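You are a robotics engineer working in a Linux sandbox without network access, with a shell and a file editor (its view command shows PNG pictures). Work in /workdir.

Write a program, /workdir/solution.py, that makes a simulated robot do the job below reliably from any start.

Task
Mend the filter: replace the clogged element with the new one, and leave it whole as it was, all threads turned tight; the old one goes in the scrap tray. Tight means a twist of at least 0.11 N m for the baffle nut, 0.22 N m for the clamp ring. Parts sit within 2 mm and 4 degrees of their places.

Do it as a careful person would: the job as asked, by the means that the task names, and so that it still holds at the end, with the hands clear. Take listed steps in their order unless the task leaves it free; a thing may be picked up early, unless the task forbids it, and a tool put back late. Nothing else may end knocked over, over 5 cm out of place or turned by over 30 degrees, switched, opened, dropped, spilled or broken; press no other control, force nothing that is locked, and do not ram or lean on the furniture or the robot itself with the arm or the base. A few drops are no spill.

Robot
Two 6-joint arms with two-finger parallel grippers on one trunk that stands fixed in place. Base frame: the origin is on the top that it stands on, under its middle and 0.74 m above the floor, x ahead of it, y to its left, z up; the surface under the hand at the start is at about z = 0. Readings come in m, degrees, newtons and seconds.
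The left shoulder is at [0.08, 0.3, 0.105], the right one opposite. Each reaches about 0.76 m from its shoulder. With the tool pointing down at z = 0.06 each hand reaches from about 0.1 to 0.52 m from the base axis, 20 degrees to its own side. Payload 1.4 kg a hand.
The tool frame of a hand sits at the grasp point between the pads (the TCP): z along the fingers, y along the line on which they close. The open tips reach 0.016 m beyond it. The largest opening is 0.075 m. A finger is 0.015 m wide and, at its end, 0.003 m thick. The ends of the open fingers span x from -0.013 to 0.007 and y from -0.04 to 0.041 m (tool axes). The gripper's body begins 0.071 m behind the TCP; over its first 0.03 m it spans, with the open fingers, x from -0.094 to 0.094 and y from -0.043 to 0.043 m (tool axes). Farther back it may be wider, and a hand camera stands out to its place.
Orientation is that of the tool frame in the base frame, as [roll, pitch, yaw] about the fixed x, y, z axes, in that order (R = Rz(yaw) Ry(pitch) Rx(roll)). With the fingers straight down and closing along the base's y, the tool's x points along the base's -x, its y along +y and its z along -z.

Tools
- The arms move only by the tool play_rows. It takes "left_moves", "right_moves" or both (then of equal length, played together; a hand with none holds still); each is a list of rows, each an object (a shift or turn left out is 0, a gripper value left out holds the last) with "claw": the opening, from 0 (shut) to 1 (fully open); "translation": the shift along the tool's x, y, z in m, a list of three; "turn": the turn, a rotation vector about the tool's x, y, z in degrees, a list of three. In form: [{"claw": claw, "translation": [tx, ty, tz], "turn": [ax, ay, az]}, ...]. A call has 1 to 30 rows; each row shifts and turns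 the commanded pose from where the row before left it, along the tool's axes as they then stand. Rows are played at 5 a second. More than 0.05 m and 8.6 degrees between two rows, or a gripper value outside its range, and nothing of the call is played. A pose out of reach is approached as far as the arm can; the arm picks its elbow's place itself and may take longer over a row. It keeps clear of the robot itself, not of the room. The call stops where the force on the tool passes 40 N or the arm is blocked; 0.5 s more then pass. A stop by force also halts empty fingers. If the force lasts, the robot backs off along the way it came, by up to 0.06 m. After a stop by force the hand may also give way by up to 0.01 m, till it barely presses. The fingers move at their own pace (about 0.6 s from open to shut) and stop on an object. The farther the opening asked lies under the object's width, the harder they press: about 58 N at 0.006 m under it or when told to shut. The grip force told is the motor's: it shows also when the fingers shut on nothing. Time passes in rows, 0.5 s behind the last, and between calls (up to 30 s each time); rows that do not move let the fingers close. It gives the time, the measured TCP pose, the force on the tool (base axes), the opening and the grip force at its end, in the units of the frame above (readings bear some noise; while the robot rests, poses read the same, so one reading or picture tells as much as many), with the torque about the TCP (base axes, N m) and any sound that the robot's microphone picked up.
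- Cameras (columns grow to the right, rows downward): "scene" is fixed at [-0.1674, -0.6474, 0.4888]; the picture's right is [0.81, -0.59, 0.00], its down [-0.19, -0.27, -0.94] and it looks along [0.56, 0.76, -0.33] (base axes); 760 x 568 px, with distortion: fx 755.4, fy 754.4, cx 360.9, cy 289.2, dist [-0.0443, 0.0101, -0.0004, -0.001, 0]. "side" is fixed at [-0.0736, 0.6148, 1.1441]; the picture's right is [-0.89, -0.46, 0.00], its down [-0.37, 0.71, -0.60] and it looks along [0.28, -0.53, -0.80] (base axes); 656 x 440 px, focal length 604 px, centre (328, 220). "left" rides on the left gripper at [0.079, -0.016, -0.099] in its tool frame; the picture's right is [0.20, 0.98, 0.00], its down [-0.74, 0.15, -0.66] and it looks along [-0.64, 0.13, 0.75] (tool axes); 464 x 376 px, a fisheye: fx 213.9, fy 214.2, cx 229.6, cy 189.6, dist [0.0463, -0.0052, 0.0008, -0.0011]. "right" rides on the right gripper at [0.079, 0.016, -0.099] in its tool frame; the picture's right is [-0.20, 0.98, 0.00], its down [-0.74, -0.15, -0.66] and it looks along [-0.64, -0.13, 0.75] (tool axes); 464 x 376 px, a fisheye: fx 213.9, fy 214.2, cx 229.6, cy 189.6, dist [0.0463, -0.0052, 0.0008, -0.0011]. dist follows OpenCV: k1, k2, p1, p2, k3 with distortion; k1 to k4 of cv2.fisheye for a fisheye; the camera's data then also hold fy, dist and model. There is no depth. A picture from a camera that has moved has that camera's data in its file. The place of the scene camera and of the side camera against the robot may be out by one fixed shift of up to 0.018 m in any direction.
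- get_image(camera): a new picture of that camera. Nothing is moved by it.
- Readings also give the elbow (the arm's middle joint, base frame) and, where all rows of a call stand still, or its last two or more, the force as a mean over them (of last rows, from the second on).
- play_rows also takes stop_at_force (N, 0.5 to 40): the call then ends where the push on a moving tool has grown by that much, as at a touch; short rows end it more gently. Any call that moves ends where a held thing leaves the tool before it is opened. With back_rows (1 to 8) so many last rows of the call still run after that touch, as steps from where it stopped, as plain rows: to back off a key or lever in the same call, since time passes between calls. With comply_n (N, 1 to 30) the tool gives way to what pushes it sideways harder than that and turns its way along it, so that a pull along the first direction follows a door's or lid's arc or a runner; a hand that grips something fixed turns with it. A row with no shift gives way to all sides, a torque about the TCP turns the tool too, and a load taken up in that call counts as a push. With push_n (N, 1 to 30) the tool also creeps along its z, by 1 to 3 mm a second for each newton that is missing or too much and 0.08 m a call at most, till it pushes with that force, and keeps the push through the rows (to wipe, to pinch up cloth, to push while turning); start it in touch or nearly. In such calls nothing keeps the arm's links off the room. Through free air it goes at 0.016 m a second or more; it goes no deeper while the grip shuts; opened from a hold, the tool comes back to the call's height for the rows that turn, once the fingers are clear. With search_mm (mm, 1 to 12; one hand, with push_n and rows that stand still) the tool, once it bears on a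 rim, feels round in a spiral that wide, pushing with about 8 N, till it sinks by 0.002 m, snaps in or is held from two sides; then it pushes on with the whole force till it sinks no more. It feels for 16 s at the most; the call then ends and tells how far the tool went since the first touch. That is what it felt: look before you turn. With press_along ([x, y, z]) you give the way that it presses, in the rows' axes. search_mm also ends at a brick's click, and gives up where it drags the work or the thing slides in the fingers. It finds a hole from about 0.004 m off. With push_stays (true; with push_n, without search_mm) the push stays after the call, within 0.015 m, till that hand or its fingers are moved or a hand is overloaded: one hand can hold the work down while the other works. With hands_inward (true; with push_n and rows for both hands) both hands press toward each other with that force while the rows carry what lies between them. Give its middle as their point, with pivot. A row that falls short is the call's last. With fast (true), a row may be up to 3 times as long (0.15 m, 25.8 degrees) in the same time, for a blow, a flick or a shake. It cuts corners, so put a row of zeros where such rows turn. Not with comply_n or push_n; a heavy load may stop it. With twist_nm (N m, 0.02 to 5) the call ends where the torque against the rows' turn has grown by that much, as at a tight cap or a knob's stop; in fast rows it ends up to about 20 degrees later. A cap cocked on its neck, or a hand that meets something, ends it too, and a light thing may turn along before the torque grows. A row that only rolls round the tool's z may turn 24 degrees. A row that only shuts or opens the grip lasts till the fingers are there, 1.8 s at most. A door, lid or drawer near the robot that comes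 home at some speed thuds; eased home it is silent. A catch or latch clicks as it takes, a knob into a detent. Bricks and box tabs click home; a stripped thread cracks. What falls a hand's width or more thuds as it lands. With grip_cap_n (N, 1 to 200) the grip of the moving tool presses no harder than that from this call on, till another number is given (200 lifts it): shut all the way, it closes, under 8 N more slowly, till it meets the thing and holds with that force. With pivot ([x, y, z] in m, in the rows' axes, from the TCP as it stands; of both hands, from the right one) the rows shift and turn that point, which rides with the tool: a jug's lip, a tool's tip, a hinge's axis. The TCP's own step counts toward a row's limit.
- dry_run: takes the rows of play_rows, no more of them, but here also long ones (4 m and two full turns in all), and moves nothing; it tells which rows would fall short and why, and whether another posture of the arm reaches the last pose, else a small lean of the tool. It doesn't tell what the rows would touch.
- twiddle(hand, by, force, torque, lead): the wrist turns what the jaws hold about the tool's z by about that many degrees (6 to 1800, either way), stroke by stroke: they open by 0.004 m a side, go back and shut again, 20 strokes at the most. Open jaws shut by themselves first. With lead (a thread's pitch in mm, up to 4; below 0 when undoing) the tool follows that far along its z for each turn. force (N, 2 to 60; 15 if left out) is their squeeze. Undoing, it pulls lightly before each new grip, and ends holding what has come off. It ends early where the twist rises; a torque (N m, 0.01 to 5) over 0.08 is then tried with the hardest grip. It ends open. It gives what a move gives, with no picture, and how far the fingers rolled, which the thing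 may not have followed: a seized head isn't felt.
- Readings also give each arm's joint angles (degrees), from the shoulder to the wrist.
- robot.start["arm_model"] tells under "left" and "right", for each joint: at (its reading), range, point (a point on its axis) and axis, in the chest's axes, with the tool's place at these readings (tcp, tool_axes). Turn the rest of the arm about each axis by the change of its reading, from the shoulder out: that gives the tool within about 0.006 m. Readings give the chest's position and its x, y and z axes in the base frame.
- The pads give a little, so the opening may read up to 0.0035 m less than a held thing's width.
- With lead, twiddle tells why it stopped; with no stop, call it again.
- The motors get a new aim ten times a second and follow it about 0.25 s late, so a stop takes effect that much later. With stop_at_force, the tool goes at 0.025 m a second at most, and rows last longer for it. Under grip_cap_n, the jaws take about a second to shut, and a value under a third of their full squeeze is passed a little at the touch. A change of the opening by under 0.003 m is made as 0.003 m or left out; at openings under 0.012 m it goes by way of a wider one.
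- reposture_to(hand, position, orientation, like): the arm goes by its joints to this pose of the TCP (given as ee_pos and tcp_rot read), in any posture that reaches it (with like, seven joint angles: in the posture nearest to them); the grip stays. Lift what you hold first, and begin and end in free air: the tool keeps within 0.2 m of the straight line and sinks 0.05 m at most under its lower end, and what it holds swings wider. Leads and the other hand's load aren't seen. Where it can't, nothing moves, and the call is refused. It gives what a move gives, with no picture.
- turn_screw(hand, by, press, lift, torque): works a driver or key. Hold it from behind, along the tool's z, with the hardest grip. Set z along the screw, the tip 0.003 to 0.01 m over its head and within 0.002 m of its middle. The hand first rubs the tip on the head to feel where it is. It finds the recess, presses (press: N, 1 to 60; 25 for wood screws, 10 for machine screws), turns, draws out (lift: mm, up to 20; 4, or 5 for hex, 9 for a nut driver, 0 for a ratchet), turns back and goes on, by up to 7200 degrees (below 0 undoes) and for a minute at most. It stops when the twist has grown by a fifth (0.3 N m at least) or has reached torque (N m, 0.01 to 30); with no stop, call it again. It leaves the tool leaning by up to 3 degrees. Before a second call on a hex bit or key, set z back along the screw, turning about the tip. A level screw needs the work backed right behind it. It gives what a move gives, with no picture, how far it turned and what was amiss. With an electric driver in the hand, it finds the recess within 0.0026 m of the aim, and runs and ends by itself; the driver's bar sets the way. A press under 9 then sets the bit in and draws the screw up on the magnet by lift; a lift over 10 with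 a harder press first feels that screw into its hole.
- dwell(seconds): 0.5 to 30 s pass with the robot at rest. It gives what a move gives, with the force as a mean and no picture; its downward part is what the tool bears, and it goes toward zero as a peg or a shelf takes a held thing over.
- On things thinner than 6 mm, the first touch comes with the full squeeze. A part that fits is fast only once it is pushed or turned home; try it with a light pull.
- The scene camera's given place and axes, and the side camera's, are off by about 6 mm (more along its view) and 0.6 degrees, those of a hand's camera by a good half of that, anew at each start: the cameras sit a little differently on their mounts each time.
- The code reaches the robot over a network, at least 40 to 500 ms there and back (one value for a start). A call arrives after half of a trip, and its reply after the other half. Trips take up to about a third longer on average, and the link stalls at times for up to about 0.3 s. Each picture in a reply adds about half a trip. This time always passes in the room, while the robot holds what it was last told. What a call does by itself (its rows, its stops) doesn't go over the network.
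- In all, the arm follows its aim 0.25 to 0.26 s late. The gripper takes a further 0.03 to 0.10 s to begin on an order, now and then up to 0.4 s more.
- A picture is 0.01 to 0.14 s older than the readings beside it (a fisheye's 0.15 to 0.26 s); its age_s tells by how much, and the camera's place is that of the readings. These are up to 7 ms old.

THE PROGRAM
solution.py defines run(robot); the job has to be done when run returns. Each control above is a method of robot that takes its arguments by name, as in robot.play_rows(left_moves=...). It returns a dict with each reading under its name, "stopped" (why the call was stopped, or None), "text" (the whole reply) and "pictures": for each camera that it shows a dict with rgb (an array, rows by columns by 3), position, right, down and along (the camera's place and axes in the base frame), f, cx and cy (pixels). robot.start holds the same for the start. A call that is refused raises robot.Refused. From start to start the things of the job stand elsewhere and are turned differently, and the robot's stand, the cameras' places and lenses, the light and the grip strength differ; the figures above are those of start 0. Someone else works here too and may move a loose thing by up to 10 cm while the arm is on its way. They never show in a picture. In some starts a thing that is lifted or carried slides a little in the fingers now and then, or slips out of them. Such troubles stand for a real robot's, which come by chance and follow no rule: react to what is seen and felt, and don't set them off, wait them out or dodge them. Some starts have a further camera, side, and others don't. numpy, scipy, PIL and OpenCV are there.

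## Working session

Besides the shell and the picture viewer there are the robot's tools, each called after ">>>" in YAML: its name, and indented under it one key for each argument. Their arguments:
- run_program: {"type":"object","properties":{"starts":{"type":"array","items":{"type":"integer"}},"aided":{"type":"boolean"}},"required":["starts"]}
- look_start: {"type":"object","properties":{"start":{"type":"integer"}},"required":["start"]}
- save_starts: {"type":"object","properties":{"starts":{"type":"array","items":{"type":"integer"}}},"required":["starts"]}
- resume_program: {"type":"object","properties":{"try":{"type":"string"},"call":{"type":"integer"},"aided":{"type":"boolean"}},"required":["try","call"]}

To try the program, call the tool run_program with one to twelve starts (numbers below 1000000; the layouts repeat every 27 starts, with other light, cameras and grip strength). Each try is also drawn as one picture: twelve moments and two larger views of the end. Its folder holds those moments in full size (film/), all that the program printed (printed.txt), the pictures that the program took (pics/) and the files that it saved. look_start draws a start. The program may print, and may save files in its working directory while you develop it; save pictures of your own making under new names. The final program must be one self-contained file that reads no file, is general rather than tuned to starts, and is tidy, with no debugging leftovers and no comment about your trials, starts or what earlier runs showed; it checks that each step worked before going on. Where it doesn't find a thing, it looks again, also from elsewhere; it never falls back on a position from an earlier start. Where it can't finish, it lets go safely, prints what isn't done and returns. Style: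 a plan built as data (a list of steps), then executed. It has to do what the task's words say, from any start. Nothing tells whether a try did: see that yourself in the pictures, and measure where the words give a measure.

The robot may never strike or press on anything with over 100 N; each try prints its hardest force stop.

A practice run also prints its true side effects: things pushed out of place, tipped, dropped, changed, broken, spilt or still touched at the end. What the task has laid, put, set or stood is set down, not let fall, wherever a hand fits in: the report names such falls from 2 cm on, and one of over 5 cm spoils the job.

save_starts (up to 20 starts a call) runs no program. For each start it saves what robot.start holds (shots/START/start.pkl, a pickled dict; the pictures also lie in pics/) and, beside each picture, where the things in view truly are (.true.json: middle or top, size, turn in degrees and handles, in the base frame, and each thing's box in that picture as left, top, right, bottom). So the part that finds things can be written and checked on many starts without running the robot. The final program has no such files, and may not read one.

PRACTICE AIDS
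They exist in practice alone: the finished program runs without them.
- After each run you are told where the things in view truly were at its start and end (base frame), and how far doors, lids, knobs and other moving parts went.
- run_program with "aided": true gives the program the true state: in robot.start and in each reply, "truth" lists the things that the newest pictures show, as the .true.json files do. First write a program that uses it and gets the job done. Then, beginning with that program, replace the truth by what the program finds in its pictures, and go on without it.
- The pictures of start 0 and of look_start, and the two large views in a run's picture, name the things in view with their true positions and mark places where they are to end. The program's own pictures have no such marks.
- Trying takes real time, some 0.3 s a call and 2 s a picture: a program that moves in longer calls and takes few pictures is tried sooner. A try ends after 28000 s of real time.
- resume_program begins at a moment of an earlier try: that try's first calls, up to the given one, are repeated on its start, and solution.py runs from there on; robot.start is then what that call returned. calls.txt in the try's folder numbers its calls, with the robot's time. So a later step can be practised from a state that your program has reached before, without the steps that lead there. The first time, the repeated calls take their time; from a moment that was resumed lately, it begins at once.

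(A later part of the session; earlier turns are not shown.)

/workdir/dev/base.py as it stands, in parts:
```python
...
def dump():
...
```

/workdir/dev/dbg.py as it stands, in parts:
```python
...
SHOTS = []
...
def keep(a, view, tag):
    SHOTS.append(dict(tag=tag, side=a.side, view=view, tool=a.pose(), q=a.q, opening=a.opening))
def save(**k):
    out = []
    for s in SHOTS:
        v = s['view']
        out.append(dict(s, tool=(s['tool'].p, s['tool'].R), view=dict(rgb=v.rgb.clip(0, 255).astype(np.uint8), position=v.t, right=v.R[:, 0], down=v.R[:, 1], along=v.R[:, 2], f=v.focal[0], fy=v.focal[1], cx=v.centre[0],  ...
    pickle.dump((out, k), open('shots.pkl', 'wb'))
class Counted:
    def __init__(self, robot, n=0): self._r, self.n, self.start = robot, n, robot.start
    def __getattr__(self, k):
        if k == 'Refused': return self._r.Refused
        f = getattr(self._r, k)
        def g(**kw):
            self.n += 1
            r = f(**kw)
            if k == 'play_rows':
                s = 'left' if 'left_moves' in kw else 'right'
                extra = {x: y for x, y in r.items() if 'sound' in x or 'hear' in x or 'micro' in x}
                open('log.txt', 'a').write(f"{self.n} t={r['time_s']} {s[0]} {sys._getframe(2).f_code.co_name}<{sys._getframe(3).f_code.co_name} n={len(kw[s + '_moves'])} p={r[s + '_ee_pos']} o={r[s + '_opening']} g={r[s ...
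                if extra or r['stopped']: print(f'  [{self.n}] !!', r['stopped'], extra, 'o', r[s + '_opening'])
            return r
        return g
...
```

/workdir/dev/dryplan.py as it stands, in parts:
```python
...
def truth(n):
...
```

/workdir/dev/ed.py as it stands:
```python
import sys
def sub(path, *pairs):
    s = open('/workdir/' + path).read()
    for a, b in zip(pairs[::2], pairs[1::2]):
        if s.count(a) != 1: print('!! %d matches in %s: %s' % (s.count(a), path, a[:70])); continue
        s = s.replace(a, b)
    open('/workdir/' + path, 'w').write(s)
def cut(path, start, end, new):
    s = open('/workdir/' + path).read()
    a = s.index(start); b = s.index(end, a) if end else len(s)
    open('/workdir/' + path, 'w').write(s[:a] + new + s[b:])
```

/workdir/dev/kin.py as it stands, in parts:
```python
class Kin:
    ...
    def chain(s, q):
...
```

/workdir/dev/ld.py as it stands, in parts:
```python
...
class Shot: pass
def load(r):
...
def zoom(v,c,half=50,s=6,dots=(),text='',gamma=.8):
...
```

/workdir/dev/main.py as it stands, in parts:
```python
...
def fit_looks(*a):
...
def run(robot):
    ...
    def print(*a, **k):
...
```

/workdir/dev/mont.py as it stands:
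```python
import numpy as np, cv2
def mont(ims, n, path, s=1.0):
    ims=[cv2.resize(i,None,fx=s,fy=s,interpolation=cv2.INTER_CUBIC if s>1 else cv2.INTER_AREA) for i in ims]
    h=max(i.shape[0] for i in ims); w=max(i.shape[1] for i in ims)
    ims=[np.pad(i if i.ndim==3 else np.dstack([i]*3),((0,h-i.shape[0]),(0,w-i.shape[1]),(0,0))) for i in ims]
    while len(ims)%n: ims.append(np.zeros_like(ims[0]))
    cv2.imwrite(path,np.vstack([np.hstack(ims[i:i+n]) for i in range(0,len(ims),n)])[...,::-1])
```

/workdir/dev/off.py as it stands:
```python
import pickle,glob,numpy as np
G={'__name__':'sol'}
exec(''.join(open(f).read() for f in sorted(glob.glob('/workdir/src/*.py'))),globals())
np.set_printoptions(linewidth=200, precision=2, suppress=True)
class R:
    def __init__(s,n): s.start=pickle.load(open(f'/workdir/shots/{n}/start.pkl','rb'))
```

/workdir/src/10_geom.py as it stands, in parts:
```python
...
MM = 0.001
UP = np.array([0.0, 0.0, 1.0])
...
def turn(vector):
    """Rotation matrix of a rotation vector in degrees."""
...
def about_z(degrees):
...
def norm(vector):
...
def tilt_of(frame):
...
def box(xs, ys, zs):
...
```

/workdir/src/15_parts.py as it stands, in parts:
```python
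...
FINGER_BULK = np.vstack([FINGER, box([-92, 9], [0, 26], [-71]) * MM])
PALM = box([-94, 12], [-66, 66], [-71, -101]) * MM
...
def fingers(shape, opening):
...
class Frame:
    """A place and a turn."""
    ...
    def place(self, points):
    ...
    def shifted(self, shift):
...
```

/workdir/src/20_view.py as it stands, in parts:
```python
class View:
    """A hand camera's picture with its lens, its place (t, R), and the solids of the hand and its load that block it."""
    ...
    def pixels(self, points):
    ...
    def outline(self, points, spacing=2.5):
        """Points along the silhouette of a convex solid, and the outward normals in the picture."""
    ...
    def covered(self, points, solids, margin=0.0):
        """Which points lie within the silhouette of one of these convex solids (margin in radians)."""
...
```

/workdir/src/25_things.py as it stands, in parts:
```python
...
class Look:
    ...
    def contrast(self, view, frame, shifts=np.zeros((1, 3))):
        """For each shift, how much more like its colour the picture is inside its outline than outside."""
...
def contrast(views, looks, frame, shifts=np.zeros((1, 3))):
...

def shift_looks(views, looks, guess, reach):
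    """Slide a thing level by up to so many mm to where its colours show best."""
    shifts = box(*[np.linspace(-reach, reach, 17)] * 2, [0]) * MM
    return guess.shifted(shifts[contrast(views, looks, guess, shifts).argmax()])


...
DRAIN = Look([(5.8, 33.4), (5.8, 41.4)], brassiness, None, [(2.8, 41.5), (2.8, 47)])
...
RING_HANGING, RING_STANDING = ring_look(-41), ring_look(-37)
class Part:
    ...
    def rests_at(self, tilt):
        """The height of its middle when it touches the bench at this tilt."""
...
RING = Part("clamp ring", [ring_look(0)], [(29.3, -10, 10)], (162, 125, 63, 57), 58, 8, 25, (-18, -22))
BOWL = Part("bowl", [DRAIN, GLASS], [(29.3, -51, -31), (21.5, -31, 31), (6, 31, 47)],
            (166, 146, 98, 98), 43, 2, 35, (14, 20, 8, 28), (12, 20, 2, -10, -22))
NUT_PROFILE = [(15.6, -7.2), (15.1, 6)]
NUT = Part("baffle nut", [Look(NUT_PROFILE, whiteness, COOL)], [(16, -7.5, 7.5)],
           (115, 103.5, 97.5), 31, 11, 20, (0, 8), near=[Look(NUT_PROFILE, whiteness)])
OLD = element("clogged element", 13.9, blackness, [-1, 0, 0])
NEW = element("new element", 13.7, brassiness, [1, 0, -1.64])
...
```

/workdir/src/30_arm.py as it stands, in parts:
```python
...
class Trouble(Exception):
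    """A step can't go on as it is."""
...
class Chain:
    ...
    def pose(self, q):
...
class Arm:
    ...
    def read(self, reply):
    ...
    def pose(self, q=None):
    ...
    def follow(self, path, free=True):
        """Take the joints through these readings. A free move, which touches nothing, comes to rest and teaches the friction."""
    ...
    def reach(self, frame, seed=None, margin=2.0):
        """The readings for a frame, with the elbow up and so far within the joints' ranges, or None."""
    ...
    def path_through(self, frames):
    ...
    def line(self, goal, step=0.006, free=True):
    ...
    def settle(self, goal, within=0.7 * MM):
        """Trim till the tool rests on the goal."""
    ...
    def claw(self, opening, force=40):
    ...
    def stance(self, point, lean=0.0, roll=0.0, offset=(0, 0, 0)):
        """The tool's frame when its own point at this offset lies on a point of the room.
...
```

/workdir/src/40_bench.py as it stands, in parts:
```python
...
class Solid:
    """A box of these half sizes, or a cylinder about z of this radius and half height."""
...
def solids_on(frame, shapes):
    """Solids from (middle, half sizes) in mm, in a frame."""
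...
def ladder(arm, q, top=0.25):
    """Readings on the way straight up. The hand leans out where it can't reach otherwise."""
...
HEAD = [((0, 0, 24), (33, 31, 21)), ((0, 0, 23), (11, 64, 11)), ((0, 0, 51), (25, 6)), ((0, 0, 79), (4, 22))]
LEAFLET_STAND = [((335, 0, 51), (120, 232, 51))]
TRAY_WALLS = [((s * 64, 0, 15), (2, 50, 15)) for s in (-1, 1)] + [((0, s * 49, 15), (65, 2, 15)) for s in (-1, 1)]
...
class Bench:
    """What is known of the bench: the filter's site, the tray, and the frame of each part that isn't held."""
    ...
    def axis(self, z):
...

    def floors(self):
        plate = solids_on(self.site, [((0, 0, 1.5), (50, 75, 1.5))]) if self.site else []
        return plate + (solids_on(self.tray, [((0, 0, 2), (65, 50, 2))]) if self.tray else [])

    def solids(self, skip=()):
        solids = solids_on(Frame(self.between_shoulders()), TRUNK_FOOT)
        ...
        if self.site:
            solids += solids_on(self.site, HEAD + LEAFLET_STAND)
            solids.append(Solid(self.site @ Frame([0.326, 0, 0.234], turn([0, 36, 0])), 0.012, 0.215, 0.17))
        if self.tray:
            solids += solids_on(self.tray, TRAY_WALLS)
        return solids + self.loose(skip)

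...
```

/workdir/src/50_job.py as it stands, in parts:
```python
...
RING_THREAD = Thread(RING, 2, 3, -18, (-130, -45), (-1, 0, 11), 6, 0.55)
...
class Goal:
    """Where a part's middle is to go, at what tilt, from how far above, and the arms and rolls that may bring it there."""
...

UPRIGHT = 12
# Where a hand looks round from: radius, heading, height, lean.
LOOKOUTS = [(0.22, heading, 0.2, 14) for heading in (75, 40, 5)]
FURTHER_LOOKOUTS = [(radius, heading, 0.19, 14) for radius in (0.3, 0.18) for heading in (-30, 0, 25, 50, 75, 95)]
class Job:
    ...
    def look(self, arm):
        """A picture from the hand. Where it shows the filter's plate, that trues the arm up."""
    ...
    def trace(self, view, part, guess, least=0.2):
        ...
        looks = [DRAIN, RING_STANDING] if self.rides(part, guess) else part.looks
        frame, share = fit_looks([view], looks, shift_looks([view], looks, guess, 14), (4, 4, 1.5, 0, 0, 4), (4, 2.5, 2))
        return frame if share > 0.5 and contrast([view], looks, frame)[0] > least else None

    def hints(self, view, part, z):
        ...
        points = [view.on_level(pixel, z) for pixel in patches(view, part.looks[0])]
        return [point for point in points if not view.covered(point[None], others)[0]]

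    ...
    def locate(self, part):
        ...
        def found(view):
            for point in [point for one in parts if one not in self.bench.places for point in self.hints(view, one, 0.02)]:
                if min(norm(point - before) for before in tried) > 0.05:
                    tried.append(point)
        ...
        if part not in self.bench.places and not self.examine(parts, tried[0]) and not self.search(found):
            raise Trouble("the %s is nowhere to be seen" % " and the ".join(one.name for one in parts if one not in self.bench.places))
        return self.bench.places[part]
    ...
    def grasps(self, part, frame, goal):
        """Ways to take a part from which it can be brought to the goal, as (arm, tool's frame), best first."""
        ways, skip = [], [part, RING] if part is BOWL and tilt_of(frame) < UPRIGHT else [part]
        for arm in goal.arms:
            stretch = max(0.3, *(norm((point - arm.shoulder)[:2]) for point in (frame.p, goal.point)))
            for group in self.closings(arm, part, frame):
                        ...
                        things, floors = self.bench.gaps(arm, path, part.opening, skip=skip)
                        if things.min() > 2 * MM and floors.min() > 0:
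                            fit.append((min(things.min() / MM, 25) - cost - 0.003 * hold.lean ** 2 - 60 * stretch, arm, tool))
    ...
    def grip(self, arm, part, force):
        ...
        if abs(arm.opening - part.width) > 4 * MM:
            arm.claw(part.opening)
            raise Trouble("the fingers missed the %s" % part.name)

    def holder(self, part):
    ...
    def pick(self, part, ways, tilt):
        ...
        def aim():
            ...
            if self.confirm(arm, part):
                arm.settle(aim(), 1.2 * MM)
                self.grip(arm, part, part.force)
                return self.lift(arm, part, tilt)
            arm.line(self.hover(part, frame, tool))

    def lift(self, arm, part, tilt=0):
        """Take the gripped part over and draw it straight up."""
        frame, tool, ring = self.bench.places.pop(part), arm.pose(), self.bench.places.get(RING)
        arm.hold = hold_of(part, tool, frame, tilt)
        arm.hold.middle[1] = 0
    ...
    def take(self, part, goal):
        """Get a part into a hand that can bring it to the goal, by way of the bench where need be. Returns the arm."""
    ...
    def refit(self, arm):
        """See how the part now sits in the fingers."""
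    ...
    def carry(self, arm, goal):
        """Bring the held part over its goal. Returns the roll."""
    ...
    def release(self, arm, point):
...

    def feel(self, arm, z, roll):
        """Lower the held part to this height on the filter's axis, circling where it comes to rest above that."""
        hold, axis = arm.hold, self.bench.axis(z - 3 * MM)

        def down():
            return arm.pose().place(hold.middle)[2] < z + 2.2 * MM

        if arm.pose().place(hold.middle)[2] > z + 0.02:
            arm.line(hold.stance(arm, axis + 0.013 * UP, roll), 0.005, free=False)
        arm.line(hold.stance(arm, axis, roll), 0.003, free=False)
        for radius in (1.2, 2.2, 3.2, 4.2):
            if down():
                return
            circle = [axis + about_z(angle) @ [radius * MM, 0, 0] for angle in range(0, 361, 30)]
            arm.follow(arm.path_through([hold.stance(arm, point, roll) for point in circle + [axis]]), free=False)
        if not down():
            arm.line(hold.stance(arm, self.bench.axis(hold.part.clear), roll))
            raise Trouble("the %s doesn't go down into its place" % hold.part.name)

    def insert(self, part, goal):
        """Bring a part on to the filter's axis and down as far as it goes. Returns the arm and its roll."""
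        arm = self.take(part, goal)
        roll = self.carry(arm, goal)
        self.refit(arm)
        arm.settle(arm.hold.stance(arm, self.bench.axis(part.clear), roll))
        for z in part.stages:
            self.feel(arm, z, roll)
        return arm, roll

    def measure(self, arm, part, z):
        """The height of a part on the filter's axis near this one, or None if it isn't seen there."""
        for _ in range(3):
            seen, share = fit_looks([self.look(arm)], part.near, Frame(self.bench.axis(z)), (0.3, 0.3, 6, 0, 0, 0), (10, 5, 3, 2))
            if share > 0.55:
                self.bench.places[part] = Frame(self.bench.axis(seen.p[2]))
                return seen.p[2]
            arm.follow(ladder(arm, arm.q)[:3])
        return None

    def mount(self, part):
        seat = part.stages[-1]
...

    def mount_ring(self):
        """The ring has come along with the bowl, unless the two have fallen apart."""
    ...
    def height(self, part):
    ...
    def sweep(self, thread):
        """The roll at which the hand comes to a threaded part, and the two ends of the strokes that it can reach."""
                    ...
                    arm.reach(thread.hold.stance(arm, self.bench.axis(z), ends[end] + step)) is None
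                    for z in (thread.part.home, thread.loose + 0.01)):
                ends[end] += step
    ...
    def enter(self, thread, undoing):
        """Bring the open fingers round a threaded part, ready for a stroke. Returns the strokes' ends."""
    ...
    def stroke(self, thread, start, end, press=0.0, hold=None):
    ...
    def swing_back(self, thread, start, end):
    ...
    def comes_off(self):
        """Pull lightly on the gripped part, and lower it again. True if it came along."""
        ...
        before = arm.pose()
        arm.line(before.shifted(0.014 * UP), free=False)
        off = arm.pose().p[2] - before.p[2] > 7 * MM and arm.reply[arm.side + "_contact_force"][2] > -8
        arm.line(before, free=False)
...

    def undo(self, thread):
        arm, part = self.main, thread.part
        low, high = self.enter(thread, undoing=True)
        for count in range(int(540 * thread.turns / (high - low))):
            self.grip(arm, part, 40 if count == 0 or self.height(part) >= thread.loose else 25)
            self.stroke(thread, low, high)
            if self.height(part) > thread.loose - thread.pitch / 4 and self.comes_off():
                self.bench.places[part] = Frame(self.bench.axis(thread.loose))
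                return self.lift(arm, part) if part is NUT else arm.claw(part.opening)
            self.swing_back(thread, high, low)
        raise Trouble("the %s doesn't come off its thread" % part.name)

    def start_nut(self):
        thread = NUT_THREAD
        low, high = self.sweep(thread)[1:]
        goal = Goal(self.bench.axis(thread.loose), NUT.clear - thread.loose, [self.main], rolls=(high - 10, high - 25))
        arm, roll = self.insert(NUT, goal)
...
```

```bash
cd /workdir; cat > dev/evalfit.py <<'EOF'
exec(open('/workdir/dev/ld.py').read())
import collections
PARTS={'clamp ring':RING,'filter bowl':BOWL,'baffle nut':NUT,'clogged element':OLD,'new element':NEW}
NAME={v:k for k,v in PARTS.items()}; BYNAME={p.name:p for p in PARTS.values()}
def shots(*runs):
    S=[]
    for r in runs:
        for d in sorted(glob.glob(f'/workdir/runs/{r}_start*/shots.pkl')):
            L=load(d.split('/')[-2]); S+=[s for s in L if int(s.tag.split(':')[0])<600 and 'examine' not in s.tag and 'search' not in s.tag]
    return S
EOF
python3 - <<'EOF'
exec(open('/workdir/dev/evalfit.py').read())
S=shots('024','026')
print(len(S), collections.Counter(s.tag.split(':')[1] for s in S))
pickle.dump(len(S),open('/tmp/x','wb'))
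# bowl on the filter: drain alone, contrast search in z first
for s in S:
    if s.tag.split(':')[1].startswith('measure'):
        t=s.truth.get('filter bowl')
        if t is None or norm((t[0]-s.site.p)[:2])>.01: continue
        g=Frame(s.site.p+.098*UP); sh=np.arange(-8,12.1,1)[:,None]*UP*MM
        c=contrast([s.view],[DRAIN],g,sh); g2=g.shifted(sh[c.argmax()])
        f,share=fit_looks([s.view],[DRAIN],g2,(0.7,0.7,3,0,0,0),(4,2.5,2))
        print(s.run,s.tag,'true z %.0f'%(t[0][2]*1e3),'c %.2f @%d'%(c.max(),c.argmax()-8),(f.p-t[0])*1e3,'%.2f'%share,'c2 %.2f'%contrast([s.view],[DRAIN],f)[0], s.fixed)
EOF
```

```text
bash:  9292 Killed                     python3 - <<'EOF'
exec(open('/workdir/dev/evalfit.py').read())
S=shots('024','026')
print(len(S), collections.Counter(s.tag.split(':')[1] for s in S))
pickle.dump(len(S),open('/tmp/x','wb'))
# bowl on the filter: drain alone, contrast search in z first
for s in S:
    if s.tag.split(':')[1].startswith('measure'):
        t=s.truth.get('filter bowl')
        if t is None or norm((t[0]-s.site.p)[:2])>.01: continue
        g=Frame(s.site.p+.098*UP); sh=np.arange(-8,12.1,1)[:,None]*UP*MM
        c=contrast([s.view],[DRAIN],g,sh); g2=g.shifted(sh[c.argmax()])
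        f,share=fit_looks([s.view],[DRAIN],g2,(0.7,0.7,3,0,0,0),(4,2.5,2))
        print(s.run,s.tag,'true z %.0f'%(t[0][2]*1e3),'c %.2f @%d'%(c.max(),c.argmax()-8),(f.p-t[0])*1e3,'%.2f'%share,'c2 %.2f'%contrast([s.view],[DRAIN],f)[0], s.fixed)
EOF
```

```bash
cd /workdir && free -m | head -2; du -sh runs/024* runs/026* | sort -h | tail -4; df -h /workdir | tail -1
cat > dev/evalfit.py <<'EOF'
exec(open('/workdir/dev/ld.py').read())
import collections, os
PARTS={'clamp ring':RING,'filter bowl':BOWL,'baffle nut':NUT,'clogged element':OLD,'new element':NEW}
NAME={v:k for k,v in PARTS.items()}; BYNAME={p.name:p for p in PARTS.values()}
def make(s,r,k):
    o=Shot(); o.__dict__.update(s); o.run=r
    o.view=View(s['view']); o.view.rgb=s['view']['rgb'].astype(np.float32); o.tool=Frame(*s['tool']); o.site=k['site'] and Frame(*k['site'])
    o.view.hand=[o.tool.place(x) for x in fingers(FINGER_BULK,o.opening)+[PALM]]
    o.n=int(s['tag'].split(':')[0]); o.kind=s['tag'].split(':')[1]
    return o
def shots(runs,kinds=None,upto=620):
    for r in runs.split():
        for d in sorted(glob.glob(f'/workdir/runs/{r}_start*/shots.pkl' if '_' not in r else f'/workdir/runs/{r}/shots.pkl')):
            S,k=pickle.load(open(d,'rb'))
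            for s in S:
                n,kind=s['tag'].split(':')
                if int(n)<upto and (kinds is None or any(x in kind for x in kinds)): yield make(s,d.split('/')[-2],k)
EOF
cat > /tmp/a.py <<'EOF'
exec(open('/workdir/dev/evalfit.py').read())
for s in shots('024 026',['measure']):
        t=s.truth.get('filter bowl')
        if t is None or norm((t[0]-s.site.p)[:2])>.01: continue
        g=Frame(s.site.p+.098*UP); sh=np.arange(-8,12.1,1)[:,None]*UP*MM
        c=contrast([s.view],[DRAIN],g,sh); g2=g.shifted(sh[c.argmax()])
        f,share=fit_looks([s.view],[DRAIN],g2,(0.7,0.7,3,0,0,0),(4,2.5,2))
        print(s.run[2:],s.n,'z %.0f'%(t[0][2]*1e3),'c %.2f @%d'%(c.max(),c.argmax()-8),(f.p-t[0])*1e3,'%.2f'%share,'c2 %.2f'%contrast([s.view],[DRAIN],f)[0], int(s.fixed))
EOF
timeout 500 python3 /tmp/a.py | cut -c1-90 | awk 'NR%2==1{a=$0;next}{print a " | " $0}'
```

```text
               total        used        free      shared  buff/cache   available
Mem:            3984         244        3841          13          44        3740
87M	runs/026_start11
109M	runs/026_start15
313M	runs/026_start19
313M	runs/026_start20
/dev/vda        252G  3.9G   78G   5% /
6_start0 443 z 98 c 0.98 @1 [ 0.47 -0.    0.29] 1.00 c2 0.99 1 | 6_start0 446 z 98 c 0.90 @1 [0.52 0.16 0.05] 0.97 c2 0.87 1
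6_start0 448 z 98 c 0.90 @1 [0.57 0.19 0.03] 0.97 c2 0.86 1 | 6_start0 541 z 98 c 0.25 @0 [1.88 0.8  0.39] 0.95 c2 0.88 1
6_start11 435 z 98 c 0.87 @0 [ 0.68  0.24 -0.42] 1.00 c2 0.92 1 | 6_start11 438 z 98 c 0.87 @0 [ 0.8   0.49 -0.53] 0.94 c2 0.89 1
6_start11 441 z 98 c 0.90 @-1 [ 0.74  0.17 -0.47] 0.94 c2 0.91 1 | 6_start14 435 z 98 c 0.64 @1 [ 1.38 -0.56 -0.5 ] 1.00 c2 0.79 1
6_start14 438 z 98 c 0.72 @0 [ 1.26 -0.64 -0.15] 1.00 c2 1.00 1 | 6_start14 440 z 98 c 0.74 @0 [ 1.2  -0.54 -0.18] 0.97 c2 1.00 1
6_start14 535 z 98 c 0.60 @1 [0.63 0.57 0.77] 0.95 c2 0.75 1 | 6_start16 442 z 98 c 0.98 @0 [-0.62  0.03 -0.04] 1.00 c2 0.99 1
6_start16 445 z 98 c 0.97 @0 [-0.29 -0.38 -0.45] 1.00 c2 0.96 1 | 6_start16 448 z 98 c 0.96 @0 [-0.47 -0.19 -0.29] 1.00 c2 0.97 1
6_start18 432 z 98 c 0.91 @-1 [ 0.01  0.59 -0.13] 1.00 c2 0.89 1 | 6_start18 435 z 98 c 0.97 @-1 [ 0.19  0.79 -0.28] 1.00 c2 0.96 1
6_start18 438 z 98 c 0.99 @-1 [ 0.17  0.68 -0.65] 0.97 c2 0.98 1 | 6_start20 437 z 98 c 0.93 @0 [ 0.27  0.21 -0.27] 1.00 c2 0.98 1
6_start20 440 z 98 c 0.97 @0 [ 0.56  0.53 -0.7 ] 1.00 c2 0.84 1 | 6_start20 443 z 98 c 0.89 @-1 [ 0.38  0.33 -0.63] 1.00 c2 0.93 1
6_start22 430 z 98 c 0.96 @1 [-0.56 -0.46  0.26] 1.00 c2 0.98 1 | 6_start22 432 z 98 c 0.93 @0 [-0.63 -0.41  0.17] 1.00 c2 0.95 1
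```

```bash
cd /workdir && cat > /tmp/a.py <<'EOF'
exec(open('/workdir/dev/evalfit.py').read())
E=collections.defaultdict(list)
for s in shots('024 026',['refit','confirm']):
    if not s.fixed: continue
    if 'refit' in s.kind:
        if not s.hold: continue
        part=BYNAME[s.hold[0]]; t=s.truth.get(NAME[part])
        if t is None: continue
        looks=[DRAIN,RING_HANGING] if part is BOWL else part.near
        f,share=fit_looks([s.view],looks,Frame(t[0]),(2,.5,2,0,3,0),(8,4,2.5,2),s.tool.R)
        f2,share=fit_looks([s.view],looks,Frame(t[0]),(5,5,5,0,0,0),(8,4,2.5,2),s.tool.R)
        over=norm((t[0]-s.site.p)[:2])<.01
        E['refit',part.name,over].append(np.r_[(f.p-t[0])@s.tool.R*1e3,(f2.p-t[0])@s.tool.R*1e3, (norm(f2.p-s.view.t)/norm(t[0]-s.view.t)-1)*100])
    else:
        for part in (BOWL,NUT,OLD,NEW):
            t=s.truth.get(NAME[part])
            if t is None or norm((t[0]-s.tool.p)[:2])>.02 or norm((t[0]-s.site.p)[:2])<.02: continue
            looks=[DRAIN,RING_STANDING] if part is BOWL else part.looks
            g=Frame([*t[0][:2],part.half+(.004 if part is OLD else 0)]) if part is not BOWL else Frame(t[0])
            f,share=fit_looks([s.view],looks,g,(4,4,1.5,0,0,4),(4,2.5,2))
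            f2,share=fit_looks([s.view],looks,g,(4,4,.1,0,0,4),(4,2.5,2))
            E['trace',part.name,bool(s.tool.p[2]-t[0][2]<.025)].append(np.r_[(f.p-t[0])@s.tool.R*1e3,(f2.p-t[0])@s.tool.R*1e3,(norm(f.p-s.view.t)/norm(t[0]-s.view.t)-1)*100])
for k,v in sorted(E.items()): v=np.array(v); print(k,len(v),'mean',v.mean(0).round(1),'sd',v.std(0).round(1))
EOF
timeout 550 python3 /tmp/a.py
```

```text
('refit', 'baffle nut', False) 10 mean [ 0.7 -0.4 -1.3  0.7 -0.5 -1.2 -0.9] sd [0.9 1.4 0.9 0.9 1.7 1.2 0.9]
('refit', 'baffle nut', True) 17 mean [ 0.2 -0.  -0.4  0.2 -0.  -0.4 -0.3] sd [0.5 0.4 0.5 0.5 0.5 0.5 0.4]
('refit', 'bowl', False) 21 mean [ 0.4 -0.1 -1.8  0.2 -0.1 -1.8 -1.2] sd [1.1 1.9 1.5 1.2 2.  2.  1.8]
('refit', 'bowl', True) 13 mean [ 0.6 -0.2 -0.8  0.3 -0.2 -0.5 -0.4] sd [0.6 0.8 0.9 0.9 0.9 0.8 0.9]
('refit', 'clogged element', False) 12 mean [ 0.5  1.9 -1.4  0.4  1.9 -1.3 -0.8] sd [1.5 1.3 1.4 1.6 1.3 1.6 1.5]
('refit', 'new element', True) 20 mean [ 0.3 -0.2 -0.6  0.2 -0.2 -0.6 -0.4] sd [0.6 0.4 0.6 0.6 0.5 0.5 0.5]
('trace', 'baffle nut', False) 16 mean [-0.5 -0.1  1.3 -0.   0.   0.5  0.9] sd [1.1 1.7 1.2 1.  1.6 0.  0.9]
('trace', 'baffle nut', True) 7 mean [-0.4 -0.1  1.2  0.1  0.   0.5  0.9] sd [1.1 1.9 1.5 1.  1.9 0.  1.3]
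('trace', 'bowl', False) 88 mean [ 0.2  0.9 -1.6 -0.1  0.9  0.  -0.9] sd [1.  1.5 1.7 0.8 1.4 0.2 1. ]
('trace', 'bowl', True) 36 mean [ 0.4  1.8 -2.2 -0.   1.7 -0.1 -1.8] sd [0.9 2.2 1.3 0.8 2.  0.2 1.1]
('trace', 'clogged element', False) 13 mean [ 0.6  2.4 -0.7  0.4  2.5 -0.1 -0.4] sd [1.1 1.  0.9 1.2 1.1 0.3 0.6]
('trace', 'clogged element', True) 1 mean [ 0.4  3.4 -1.6 -1.1  3.8  0.3 -0.8] sd [0. 0. 0. 0. 0. 0. 0.]
('trace', 'new element', False) 17 mean [ 0.8 -0.8 -0.8  0.5 -0.9 -0.2 -0.6] sd [0.8 1.1 1.2 0.8 1.  0.2 0.8]
('trace', 'new element', True) 16 mean [ 0.9 -0.9 -0.8  0.6 -0.9 -0.2 -0.8] sd [1.1 1.3 1.3 1.  1.2 0.3 1.2]
```

```bash
cd /workdir && ls runs/026_start17 | head -30; cat > dev/ck.py <<'EOF'
exec(open('/workdir/dev/off.py').read())
def unpack(path):
    class U(pickle.Unpickler):
        def persistent_load(self, i):
            if isinstance(i, tuple): return i[1]
            return None if i == 'robot' else globals()[i[4:]]
    return U(open('/workdir/runs/'+path, 'rb')).load()
EOF
python3 - <<'EOF'
exec(open('/workdir/dev/ck.py').read())
for f in ('ck_trouble129','ck_trouble142','ck_trouble160'):
    n,(job,k)=unpack('026_start17/%s.pkl'%f)
    a=job.main; th=RING_THREAD
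    e=job.sweep(th); print(f,n,e,'q',a.q,'pose',a.pose().p*1e3,'z',job.height(RING))
    q=None
    for roll in (e[1],e[2]-20,e[2]-10,e[2]-5,e[2]):
        q=a.reach(th.hold.stance(a,job.bench.axis(.063),roll)); print('  ',roll,q, a.chain.pose(q).p*1e3)
    print(a.reply['text'][:900])
EOF
grep -n "^1[34][0-9]\b" runs/026_start17/calls.txt | head -20
```

```text
calls.txt
ck_0.pkl
ck_1.pkl
ck_2.pkl
ck_trouble129.pkl
ck_trouble142.pkl
ck_trouble160.pkl
ck_trouble178.pkl
ck_trouble192.pkl
film
film.png
log.txt
pics
printed.txt
shots.pkl
solution.py
ck_trouble129 129 [np.float64(-90.0), np.float64(-130.0), np.float64(-50.0)] q [47.27 39.78 66.29 84.59 75.29 33.3 ] pose [241.27  20.79  76.55] z 0.063
   -130.0 [ 43.3    6.58 114.37  47.31  70.56 112.03] [251.26   9.4   83.41]
   -70.0 [44.24 31.96 79.45 75.03 71.65 50.48] [256.63   9.73  78.85]
   -60.0 [45.66 35.85 73.28 79.44 73.3  41.8 ] [257.    10.35  77.99]
   -55.0 [46.45 37.7  70.27 81.54 74.22 37.59] [257.12  10.69  77.56]
   -50.0 [47.29 39.48 67.35 83.54 75.2  33.45] [257.2   11.04  77.14]
time_s: 238.7
left_ee_pos: [0.2562, 0.3356, 0.1949]
left_tcp_rot: [-179.6, 13.4, -169.9]
left_contact_force: [0.2, 0.2, -1.0]
left_torque: [-0.01, -0.06, 0.02]
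left_opening: 0.0751
left_finger_force: 0.1
left_joint angles: [-10.7, -16.0, 0.0, 101.3, 81.3, 89.4, -0.6]
left_elbow: [0.0081, 0.29, 0.3591]
right_ee_pos: [0.2571, 0.0109, 0.0791]
right_tcp_rot: [173.7, -17.0, -166.3]
right_contact_force: [-2.4, -2.1, -1.3]
right_torque: [0.01, -0.02, -0.06]
right_opening: 0.0578
right_finger_force: 23.0
right_joint angles: [47.4, 39.9, 0.0, 66.3, 84.7, 75.3, 33.2]
right_elbow: [0.188, -0.1609, 0.3078]
right joints allow a turn about the tool's z of: [80.0, -150.0]
chest position: [-0.0002, -0.0, 0.1051]
chest axes: [[1.0, 0.0, 0.0], [0.0, 1.0, 0.0], [0.0, 0.0, 1.0]]
ck_trouble142 142 [np.float64(-90.0), np.float64(-130.0), np.float64(-50.0)] q [46.2  39.27 65.12 79.28 80.7  32.98] pose [274.54  26.22  71.04] z 0.063
   -130.0 [ 43.35   6.48 114.53  47.23  70.63 112.07] [250.86   9.18  83.14]
   -70.0 [44.28 31.89 79.56 74.99 71.71 50.52] [256.3    9.59  78.81]
   -60.0 [45.7  35.78 73.37 79.41 73.36 41.84] [256.71  10.23  77.99]
   -55.0 [46.49 37.64 70.36 81.51 74.28 37.62] [256.86  10.58  77.58]
   -50.0 [47.33 39.42 67.42 83.52 75.26 33.48] [256.95  10.94  77.18]
time_s: 260.9
left_ee_pos: [0.2558, 0.3357, 0.195]
left_tcp_rot: [-179.6, 13.4, -169.9]
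left_contact_force: [-0.5, -0.2, 0.5]
left_torque: [-0.05, 0.01, 0.0]
left_opening: 0.0751
left_finger_force: 0.0
left_joint angles: [-10.6, -16.1, 0.0, 101.3, 81.3, 89.4, -0.6]
left_elbow: [0.0081, 0.29, 0.3591]
right_ee_pos: [0.291, 0.0149, 0.0744]
right_tcp_rot: [174.3, -8.2, -166.5]
right_contact_force: [0.4, -0.1, 1.3]
right_torque: [0.0, -0.01, 0.01]
right_opening: 0.0
right_finger_force: 45.7
right_joint angles: [46.3, 39.3, 0.0, 65.3, 79.1, 80.8, 33.0]
right_elbow: [0.1891, -0.1649, 0.309]
right joints allow a turn about the tool's z of: [80.0, -160.0]
chest position: [-0.0002, -0.0, 0.1051]
chest axes: [[1.0, 0.0, 0.0], [0.0, 1.0, 0.0], [0.0, 0.0, 1.0]]
stopped in row 13 (right hand): the held thing left the tool; the commanded pose is now the measured one
ck_trouble160 160 [np.float64(-90.0), np.float64(-130.0), np.float64(-50.0)] q [46.21 38.33 66.68 78.02 80.87 33.04] pose [274.42  25.02  70.07] z 0.063
   -130.0 [ 43.4    6.47 114.51  47.22  70.63 112.16] [250.75   9.43  83.32]
   -70.0 [44.32 31.88 79.5  75.02 71.71 50.61] [256.18   9.89  79.06]
   -60.0 [45.74 35.79 73.3  79.45 73.36 41.92] [256.59  10.54  78.24]
   -55.0 [46.53 37.64 70.28 81.55 74.28 37.71] [256.73  10.89  77.84]
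   -50.0 [47.37 39.42 67.34 83.57 75.26 33.57] [256.82  11.25  77.45]
time_s: 290.3
left_ee_pos: [0.2558, 0.3357, 0.1951]
left_tcp_rot: [-179.6, 13.4, -169.9]
left_contact_force: [0.6, -0.3, -1.3]
left_torque: [0.03, -0.02, 0.03]
left_opening: 0.0751
left_finger_force: 0.0
left_joint angles: [-10.6, -16.1, 0.0, 101.3, 81.3, 89.4, -0.6]
left_elbow: [0.0081, 0.29, 0.3591]
right_ee_pos: [0.2906, 0.0141, 0.0736]
right_tcp_rot: [174.1, -7.6, -166.5]
right_contact_force: [2.1, 0.0, 0.3]
right_torque: [-0.02, -0.02, -0.01]
right_opening: 0.0
right_finger_force: 44.8
right_joint angles: [46.3, 38.5, 0.0, 66.7, 78.1, 80.9, 32.9]
right_elbow: [0.1869, -0.167, 0.3121]
right joints allow a turn about the tool's z of: [80.0, -160.0]
chest position: [-0.0002, -0.0, 0.1051]
chest axes: [[1.0, 0.0, 0.0], [0.0, 1.0, 0.0], [0.0, 0.0, 1.0]]
stopped in row 13 (right hand): the held thing left the tool; the commanded pose is now the measured one
130:130 239.7 s play_rows
131:131 242.4 s play_rows
132:132 243.8 s play_rows
133:133 244.1 s dry_run
134:134 248.2 s play_rows
135:135 249.3 s dwell
136:136 249.4 s get_image
137:137 252.0 s play_rows
138:138 253.1 s dwell
139:139 253.3 s get_image
140:140 254.8 s play_rows
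141:141 256.5 s play_rows
142:142 260.9 s play_rows
143:143 261.9 s play_rows
144:144 262.8 s reposture_to
145:145 265.4 s play_rows
146:146 266.9 s play_rows
147:147 268.4 s play_rows
148:148 268.6 s dry_run
149:149 273.1 s play_rows
```

```bash
cd /workdir && cat > /tmp/e.py <<'EOF'
import sys; sys.path.insert(0,'/workdir/dev')
from ed import sub, cut
sub('src/25_things.py',
'''def shift_looks(views, looks, guess, reach):
    """Slide a thing level by up to so many mm to where its colours show best."""
    shifts = box(*[np.linspace(-reach, reach, 17)] * 2, [0]) * MM
''','''def shift_looks(views, looks, guess, reach, rise=0):
    """Slide a thing by up to so many mm, level and upright, to where its colours show best."""
    shifts = box(*[np.arange(-most, most + 0.1, 1.5) for most in (reach, reach, rise)]) * MM
''',
'''(12, 20, 2, -10, -22))''','''(12, 20, 2, -10, -22), near=[DRAIN])''')
sub('src/40_bench.py',
'''            solids.append(Solid(self.site @ Frame([0.326, 0, 0.234], turn([0, 36, 0])), 0.012, 0.215, 0.17))
''','''            solids.append(Solid(self.site @ Frame([0.326, 0, 0.234], turn([0, 36, 0])), 0.012, 0.215, 0.17))
            if any(self.is_lost(part) for part in (BOWL, NUT, OLD, NEW)):
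                solids += solids_on(self.site, WHOLE_FILTER)
''',
'''    def floors(self):''','''    def is_lost(self, part):
        return part not in self.places and not any(arm.hold and arm.hold.part is part for arm in self.arms)

    def floors(self):''',
'''LEAFLET_STAND =''','''WHOLE_FILTER = [((0, 0, 95), (30, 52))]
LEAFLET_STAND =''')
sub('src/50_job.py',
'''        frame, share = fit_looks([view], looks, shift_looks([view], looks, guess, 14), (4, 4, 1.5, 0, 0, 4), (4, 2.5, 2))''',
'''        frame, share = fit_looks([view], looks, shift_looks([view], looks, guess, 13.5), (4, 4, 0.5, 0, 0, 4), (4, 2.5, 2))''',
'''        return [point for point in points if not view.covered(point[None], others)[0]]''',
'''        return [point for point in points if min(norm(point - arm.shoulder) for arm in self.arms) < 0.5
                and not view.covered(point[None], others, 0.01)[0]]''',
'''                if min(norm(point - before) for before in tried) > 0.05:''',
'''                if len(tried) < 7 and min(norm(point - before) for before in tried) > 0.07:''',
'''            raise Trouble("the %s is nowhere to be seen" % " and the ".join(one.name for one in parts if one not in self.bench.places))''',
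'''            raise Trouble("the %s is nowhere to be seen" % next(one.name for one in parts if one not in self.bench.places))''',
'''        ways, skip = [], [part, RING] if part is BOWL and tilt_of(frame) < UPRIGHT else [part]
''','''        ways, skip = [], [part, RING] if part is BOWL and tilt_of(frame) < UPRIGHT else [part]
        ground = min(0, frame.p[2] - part.rests_at(tilt_of(frame)) - 1 * MM)
''',
'''floors.min() > 0:''','''floors.min() > ground:''',
'''            arm.claw(part.opening)
            raise Trouble("the fingers missed the %s" % part.name)
''','''            arm.claw(part.opening)
            raise Trouble("the fingers missed the %s" % part.name)
''',
'''                arm.settle(aim(), 1.2 * MM)
                self.grip(arm, part, part.force)
                return self.lift(arm, part, tilt)
''','''                arm.settle(aim(), 1.2 * MM)
                frame = self.bench.places.pop(part)
                self.grip(arm, part, part.force)
                return self.lift(arm, part, frame, tilt)
''',
'''    def lift(self, arm, part, tilt=0):
        """Take the gripped part over and draw it straight up."""
        frame, tool, ring = self.bench.places.pop(part), arm.pose(), self.bench.places.get(RING)
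''','''    def lift(self, arm, part, frame, tilt=0):
        """Take the gripped part over and draw it straight up."""
        tool, ring = arm.pose(), self.bench.places.get(RING)
''')
cut('src/50_job.py','    def feel(self','    def mount_ring(self)','''    def feel(self, arm, z, roll):
        """Lower the held part to this height on the filter's axis, circling where it comes to rest above that."""
        hold, axis = arm.hold, self.bench.axis(z - 3 * MM)

        def down():
            return arm.pose().place(hold.middle)[2] < z + 2.2 * MM

        if arm.pose().place(hold.middle)[2] > z + 0.02:
            arm.line(hold.stance(arm, axis + 0.013 * UP, roll), 0.005, free=False)
        arm.line(hold.stance(arm, axis, roll), 0.003, free=False)
        for radius in (1.2, 2.2, 3.2, 4.2):
            if not down():
                circle = [axis + about_z(angle) @ [radius * MM, 0, 0] for angle in range(0, 361, 30)]
                arm.follow(arm.path_through([hold.stance(arm, point, roll) for point in circle + [axis]]), free=False)
        return down()

    def insert(self, part, goal):
        """Bring a part on to the filter's axis and down as far as it goes. Returns the arm and its roll."""
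        arm = self.take(part, goal)
        roll = self.carry(arm, goal)
        for _ in range(3):
            self.refit(arm)
            arm.settle(arm.hold.stance(arm, self.bench.axis(part.clear), roll))
            if all(self.feel(arm, z, roll) for z in part.stages):
                return arm, roll
            arm.line(arm.hold.stance(arm, self.bench.axis(part.clear), roll))
        raise Trouble("the %s doesn't go down into its place" % part.name)

    def sight(self, view, part, z):
        """The height of a part on the filter's axis near this one, or None if the view doesn't show it there."""
        guess = shift_looks([view], part.near, Frame(self.bench.axis(z)), 0, 9)
        seen, share = fit_looks([view], part.near, guess, (0.4, 0.4, 4, 0, 0, 0), (5, 3, 2))
        return seen.p[2] if share > 0.55 else None

    def measure(self, arm, part, z):
        """Note the height of a part on the filter's axis, looking from higher up where need be. None if it isn't seen."""
        for _ in range(3):
            seen = self.sight(self.look(arm), part, z)
            if seen is not None:
                self.bench.places[part] = Frame(self.bench.axis(seen))
                return seen
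            arm.follow(ladder(arm, arm.q)[:3])
        return None

    def mount(self, part):
        seat = part.stages[-1]
        arm, _ = self.insert(part, Goal(self.bench.axis(seat), part.clear - seat, self.arms))
        self.release(arm, self.bench.axis(seat))
        arm.line(arm.pose().shifted(0.02 * UP))
        z = self.measure(arm, part, seat)
        if z is None or z > seat + 2.5 * MM:
            raise Trouble("the %s doesn't sit in its place" % part.name)

''')
sub('src/50_job.py',
'''for z in (thread.part.home, thread.loose + 0.01)):''','''for z in (thread.part.home, thread.loose + PULL + 3 * MM)):''',
'''before.shifted(0.014 * UP)''','''before.shifted(PULL * UP)''',
'''> 7 * MM and arm.reply''','''> PULL / 2 and arm.reply''',
'''UPRIGHT = 12
''','''UPRIGHT = 12
PULL = 14 * MM
''')
cut('src/50_job.py','    def undo(self','    def start_nut','''    def undo(self, thread):
        arm, part = self.main, thread.part
        low, high = self.enter(thread, undoing=True)
        for count in range(int(540 * thread.turns / (high - low))):
            self.grip(arm, part, 40 if self.height(part) < part.home + thread.pitch / 10 else 25)
            turning = count or self.height(part) < thread.loose
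            if turning:
                self.stroke(thread, low, high)
            if self.height(part) > thread.loose - thread.pitch / 4 and self.comes_off():
                self.bench.places[part] = Frame(self.bench.axis(thread.loose))
                return self.lift(arm, part, self.bench.places.pop(part)) if part is NUT else arm.claw(part.opening)
            if turning:
                self.swing_back(thread, high, low)
        raise Trouble("the %s doesn't come off its thread" % part.name)

''')
sub('dev/dbg.py',
'''    SHOTS.append(dict(tag=tag, side=a.side, view=view, tool=a.pose(), q=a.q, opening=a.opening))
''','''    v = view; t = a.pose()
    SHOTS.append(dict(tag=tag, side=a.side, tool=(t.p, t.R), q=a.q, opening=a.opening, view=dict(rgb=v.rgb.clip(0, 255).astype(np.uint8) if len(SHOTS) < 200 else None, position=v.t, right=v.R[:, 0], down=v.R[:, 1], along=v.R[:, 2], f=v.focal[0], fy=v.focal[1], cx=v.centre[0], cy=v.centre[1], dist=v.k)))
''')
cut('dev/dbg.py','def save(**k):','class Counted','''def save(**k):
    pickle.dump((SHOTS[:200], k), open('shots.pkl', 'wb'))
''')
EOF
python3 /tmp/e.py; cat > /tmp/a.py <<'EOF'
exec(open('/workdir/dev/evalfit.py').read())
class J: pass
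E=collections.defaultdict(list)
for s in shots('024 026',['measure','enter']):
    j=J(); j.bench=Bench([]); j.bench.site=s.site
    T={p:s.truth.get(NAME[p]) for p in NAME}
    on={p:t for p,t in T.items() if t is not None and norm((t[0]-s.site.p)[:2])<.01}
    for p in ([BOWL,RING] if RING in on else [NUT] if NUT in on else [NEW]):
        if p in on:
            z=Job.sight(j,s.view,p,p.home if p is not RING else .06)
            E[s.kind.split('<')[0],p.name].append(np.nan if z is None else (z-on[p][0][2])*1e3)
for k,v in sorted(E.items()): v=np.array(v); print(k,len(v),'none',np.isnan(v).sum(),'mean %.2f sd %.2f'%(np.nanmean(v),np.nanstd(v)),np.nanmin(v).round(1),np.nanmax(v).round(1))
EOF
timeout 550 python3 /tmp/a.py
```

```text
('enter', 'baffle nut') 82 none 27 mean 0.31 sd 0.55 -1.1 1.3
('enter', 'bowl') 106 none 1 mean 0.42 sd 0.45 -0.8 1.3
('enter', 'clamp ring') 106 none 0 mean 0.95 sd 0.48 -0.1 2.6
('measure', 'baffle nut') 7 none 1 mean 0.30 sd 0.50 -0.4 1.0
('measure', 'bowl') 23 none 0 mean -0.11 sd 0.41 -0.8 0.6
('measure', 'clamp ring') 23 none 0 mean 0.49 sd 0.54 -0.4 1.7
('measure', 'new element') 10 none 0 mean 0.26 sd 0.28 -0.3 0.6
```

```bash
cd /workdir && cat > /tmp/a.py <<'EOF'
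exec(open('/workdir/dev/evalfit.py').read())
class J: pass
ims=[]
for s in shots('024 026',['measure<g','measure<check','enter']):
    j=J(); j.bench=Bench([]); j.bench.site=s.site
    t=s.truth.get('baffle nut'); r=s.truth.get('clamp ring')
    if t is None or norm((t[0]-s.site.p)[:2])>.01 or (r is not None and norm((r[0]-s.site.p)[:2])<.01): continue
    p=NUT; g=shift_looks([s.view],p.near,Frame(j.bench.axis(p.home)),0,9)
    seen,share=fit_looks([s.view],p.near,g,(.4,.4,4,0,0,0),(5,3,2))
    seen2,share2=fit_looks([s.view],p.near,Frame(j.bench.axis(p.home)),(0.3,0.3,6,0,0,0),(10,5,3,2))
    if share<=.55 or share2<=.55:
        print(s.run[2:],s.tag,'true %.0f'%(t[0][2]*1e3),'guess %.1f'%(g.p[2]*1e3),'%.1f %.2f | %.1f %.2f'%(seen.p[2]*1e3,share,seen2.p[2]*1e3,share2))
        if len(ims)<12 and (len(ims)<1 or 'measure' in s.tag or s.run!=last):
            ims.append(zoom(s.view,t[0],45,3,[(s.view.pixels(p.near[0].outline(s.view,Frame(t[0]),4)[0]),(255,0,0))],s.run[2:]+' '+s.tag[:9])); last=s.run
mont(ims,4) if 0 else None
cv2.imwrite('v/m.png',np.vstack([np.hstack((ims+[ims[0]*0]*12)[k:k+4]) for k in range(0,len(ims),4)])[...,::-1])
EOF
timeout 550 python3 /tmp/a.py | tail -32
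```

```text
4_start10 338:enter<tighten true 103 guess 88.5 86.1 0.36 | 102.1 0.95
4_start10 426:enter<tighten true 98 guess 106.5 110.5 0.26 | 97.3 0.90
4_start10 447:enter<tighten true 98 guess 106.5 110.1 0.29 | 97.3 0.89
4_start10 464:enter<tighten true 98 guess 106.5 108.5 0.34 | 97.4 0.93
4_start2 337:enter<tighten true 103 guess 91.5 88.7 0.38 | 103.0 0.89
4_start2 340:enter<tighten true 103 guess 88.5 84.0 0.24 | 103.2 0.92
4_start3 342:enter<tighten true 103 guess 88.5 86.0 0.33 | 103.5 0.94
4_start3 345:enter<tighten true 103 guess 88.5 84.1 0.29 | 103.8 0.93
4_start5 350:enter<tighten true 103 guess 88.5 87.1 0.40 | 102.9 0.84
4_start5 353:enter<tighten true 103 guess 88.5 86.6 0.38 | 103.5 0.88
4_start6 325:enter<tighten true 103 guess 88.5 86.2 0.42 | 103.1 0.91
4_start6 328:enter<tighten true 103 guess 88.5 82.8 0.30 | 103.2 0.90
4_start8 330:enter<tighten true 103 guess 88.5 86.1 0.44 | 103.1 0.93
4_start8 333:enter<tighten true 103 guess 88.5 81.1 0.41 | 103.4 0.92
6_start0 337:enter<tighten true 103 guess 91.5 95.8 0.43 | 103.5 0.95
6_start0 340:enter<tighten true 103 guess 88.5 86.9 0.34 | 103.8 0.95
6_start11 336:enter<tighten true 103 guess 88.5 87.1 0.37 | 104.0 0.89
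6_start14 329:enter<tighten true 103 guess 88.5 84.4 0.33 | 102.8 0.91
6_start14 332:enter<tighten true 103 guess 88.5 93.1 0.20 | 103.0 0.86
6_start18 157:enter<undo true 98 guess 88.5 87.4 0.49 | 98.3 0.84
6_start18 332:enter<tighten true 103 guess 91.5 90.1 0.46 | 103.9 0.93
6_start19 178:enter<undo true 98 guess 106.5 109.8 0.46 | 98.0 0.93
6_start19 466:enter<tighten true 103 guess 88.5 82.2 0.35 | 103.5 0.93
6_start19 469:enter<tighten true 103 guess 88.5 87.3 0.32 | 104.0 0.96
6_start20 332:enter<tighten true 103 guess 88.5 85.3 0.44 | 103.2 0.91
6_start20 335:enter<tighten true 103 guess 88.5 83.6 0.36 | 103.4 0.88
6_start20 407:measure<g true 98 guess 106.5 109.0 0.41 | 97.5 0.83
6_start21 195:enter<undo true 98 guess 106.5 100.2 0.50 | 97.7 0.90
```

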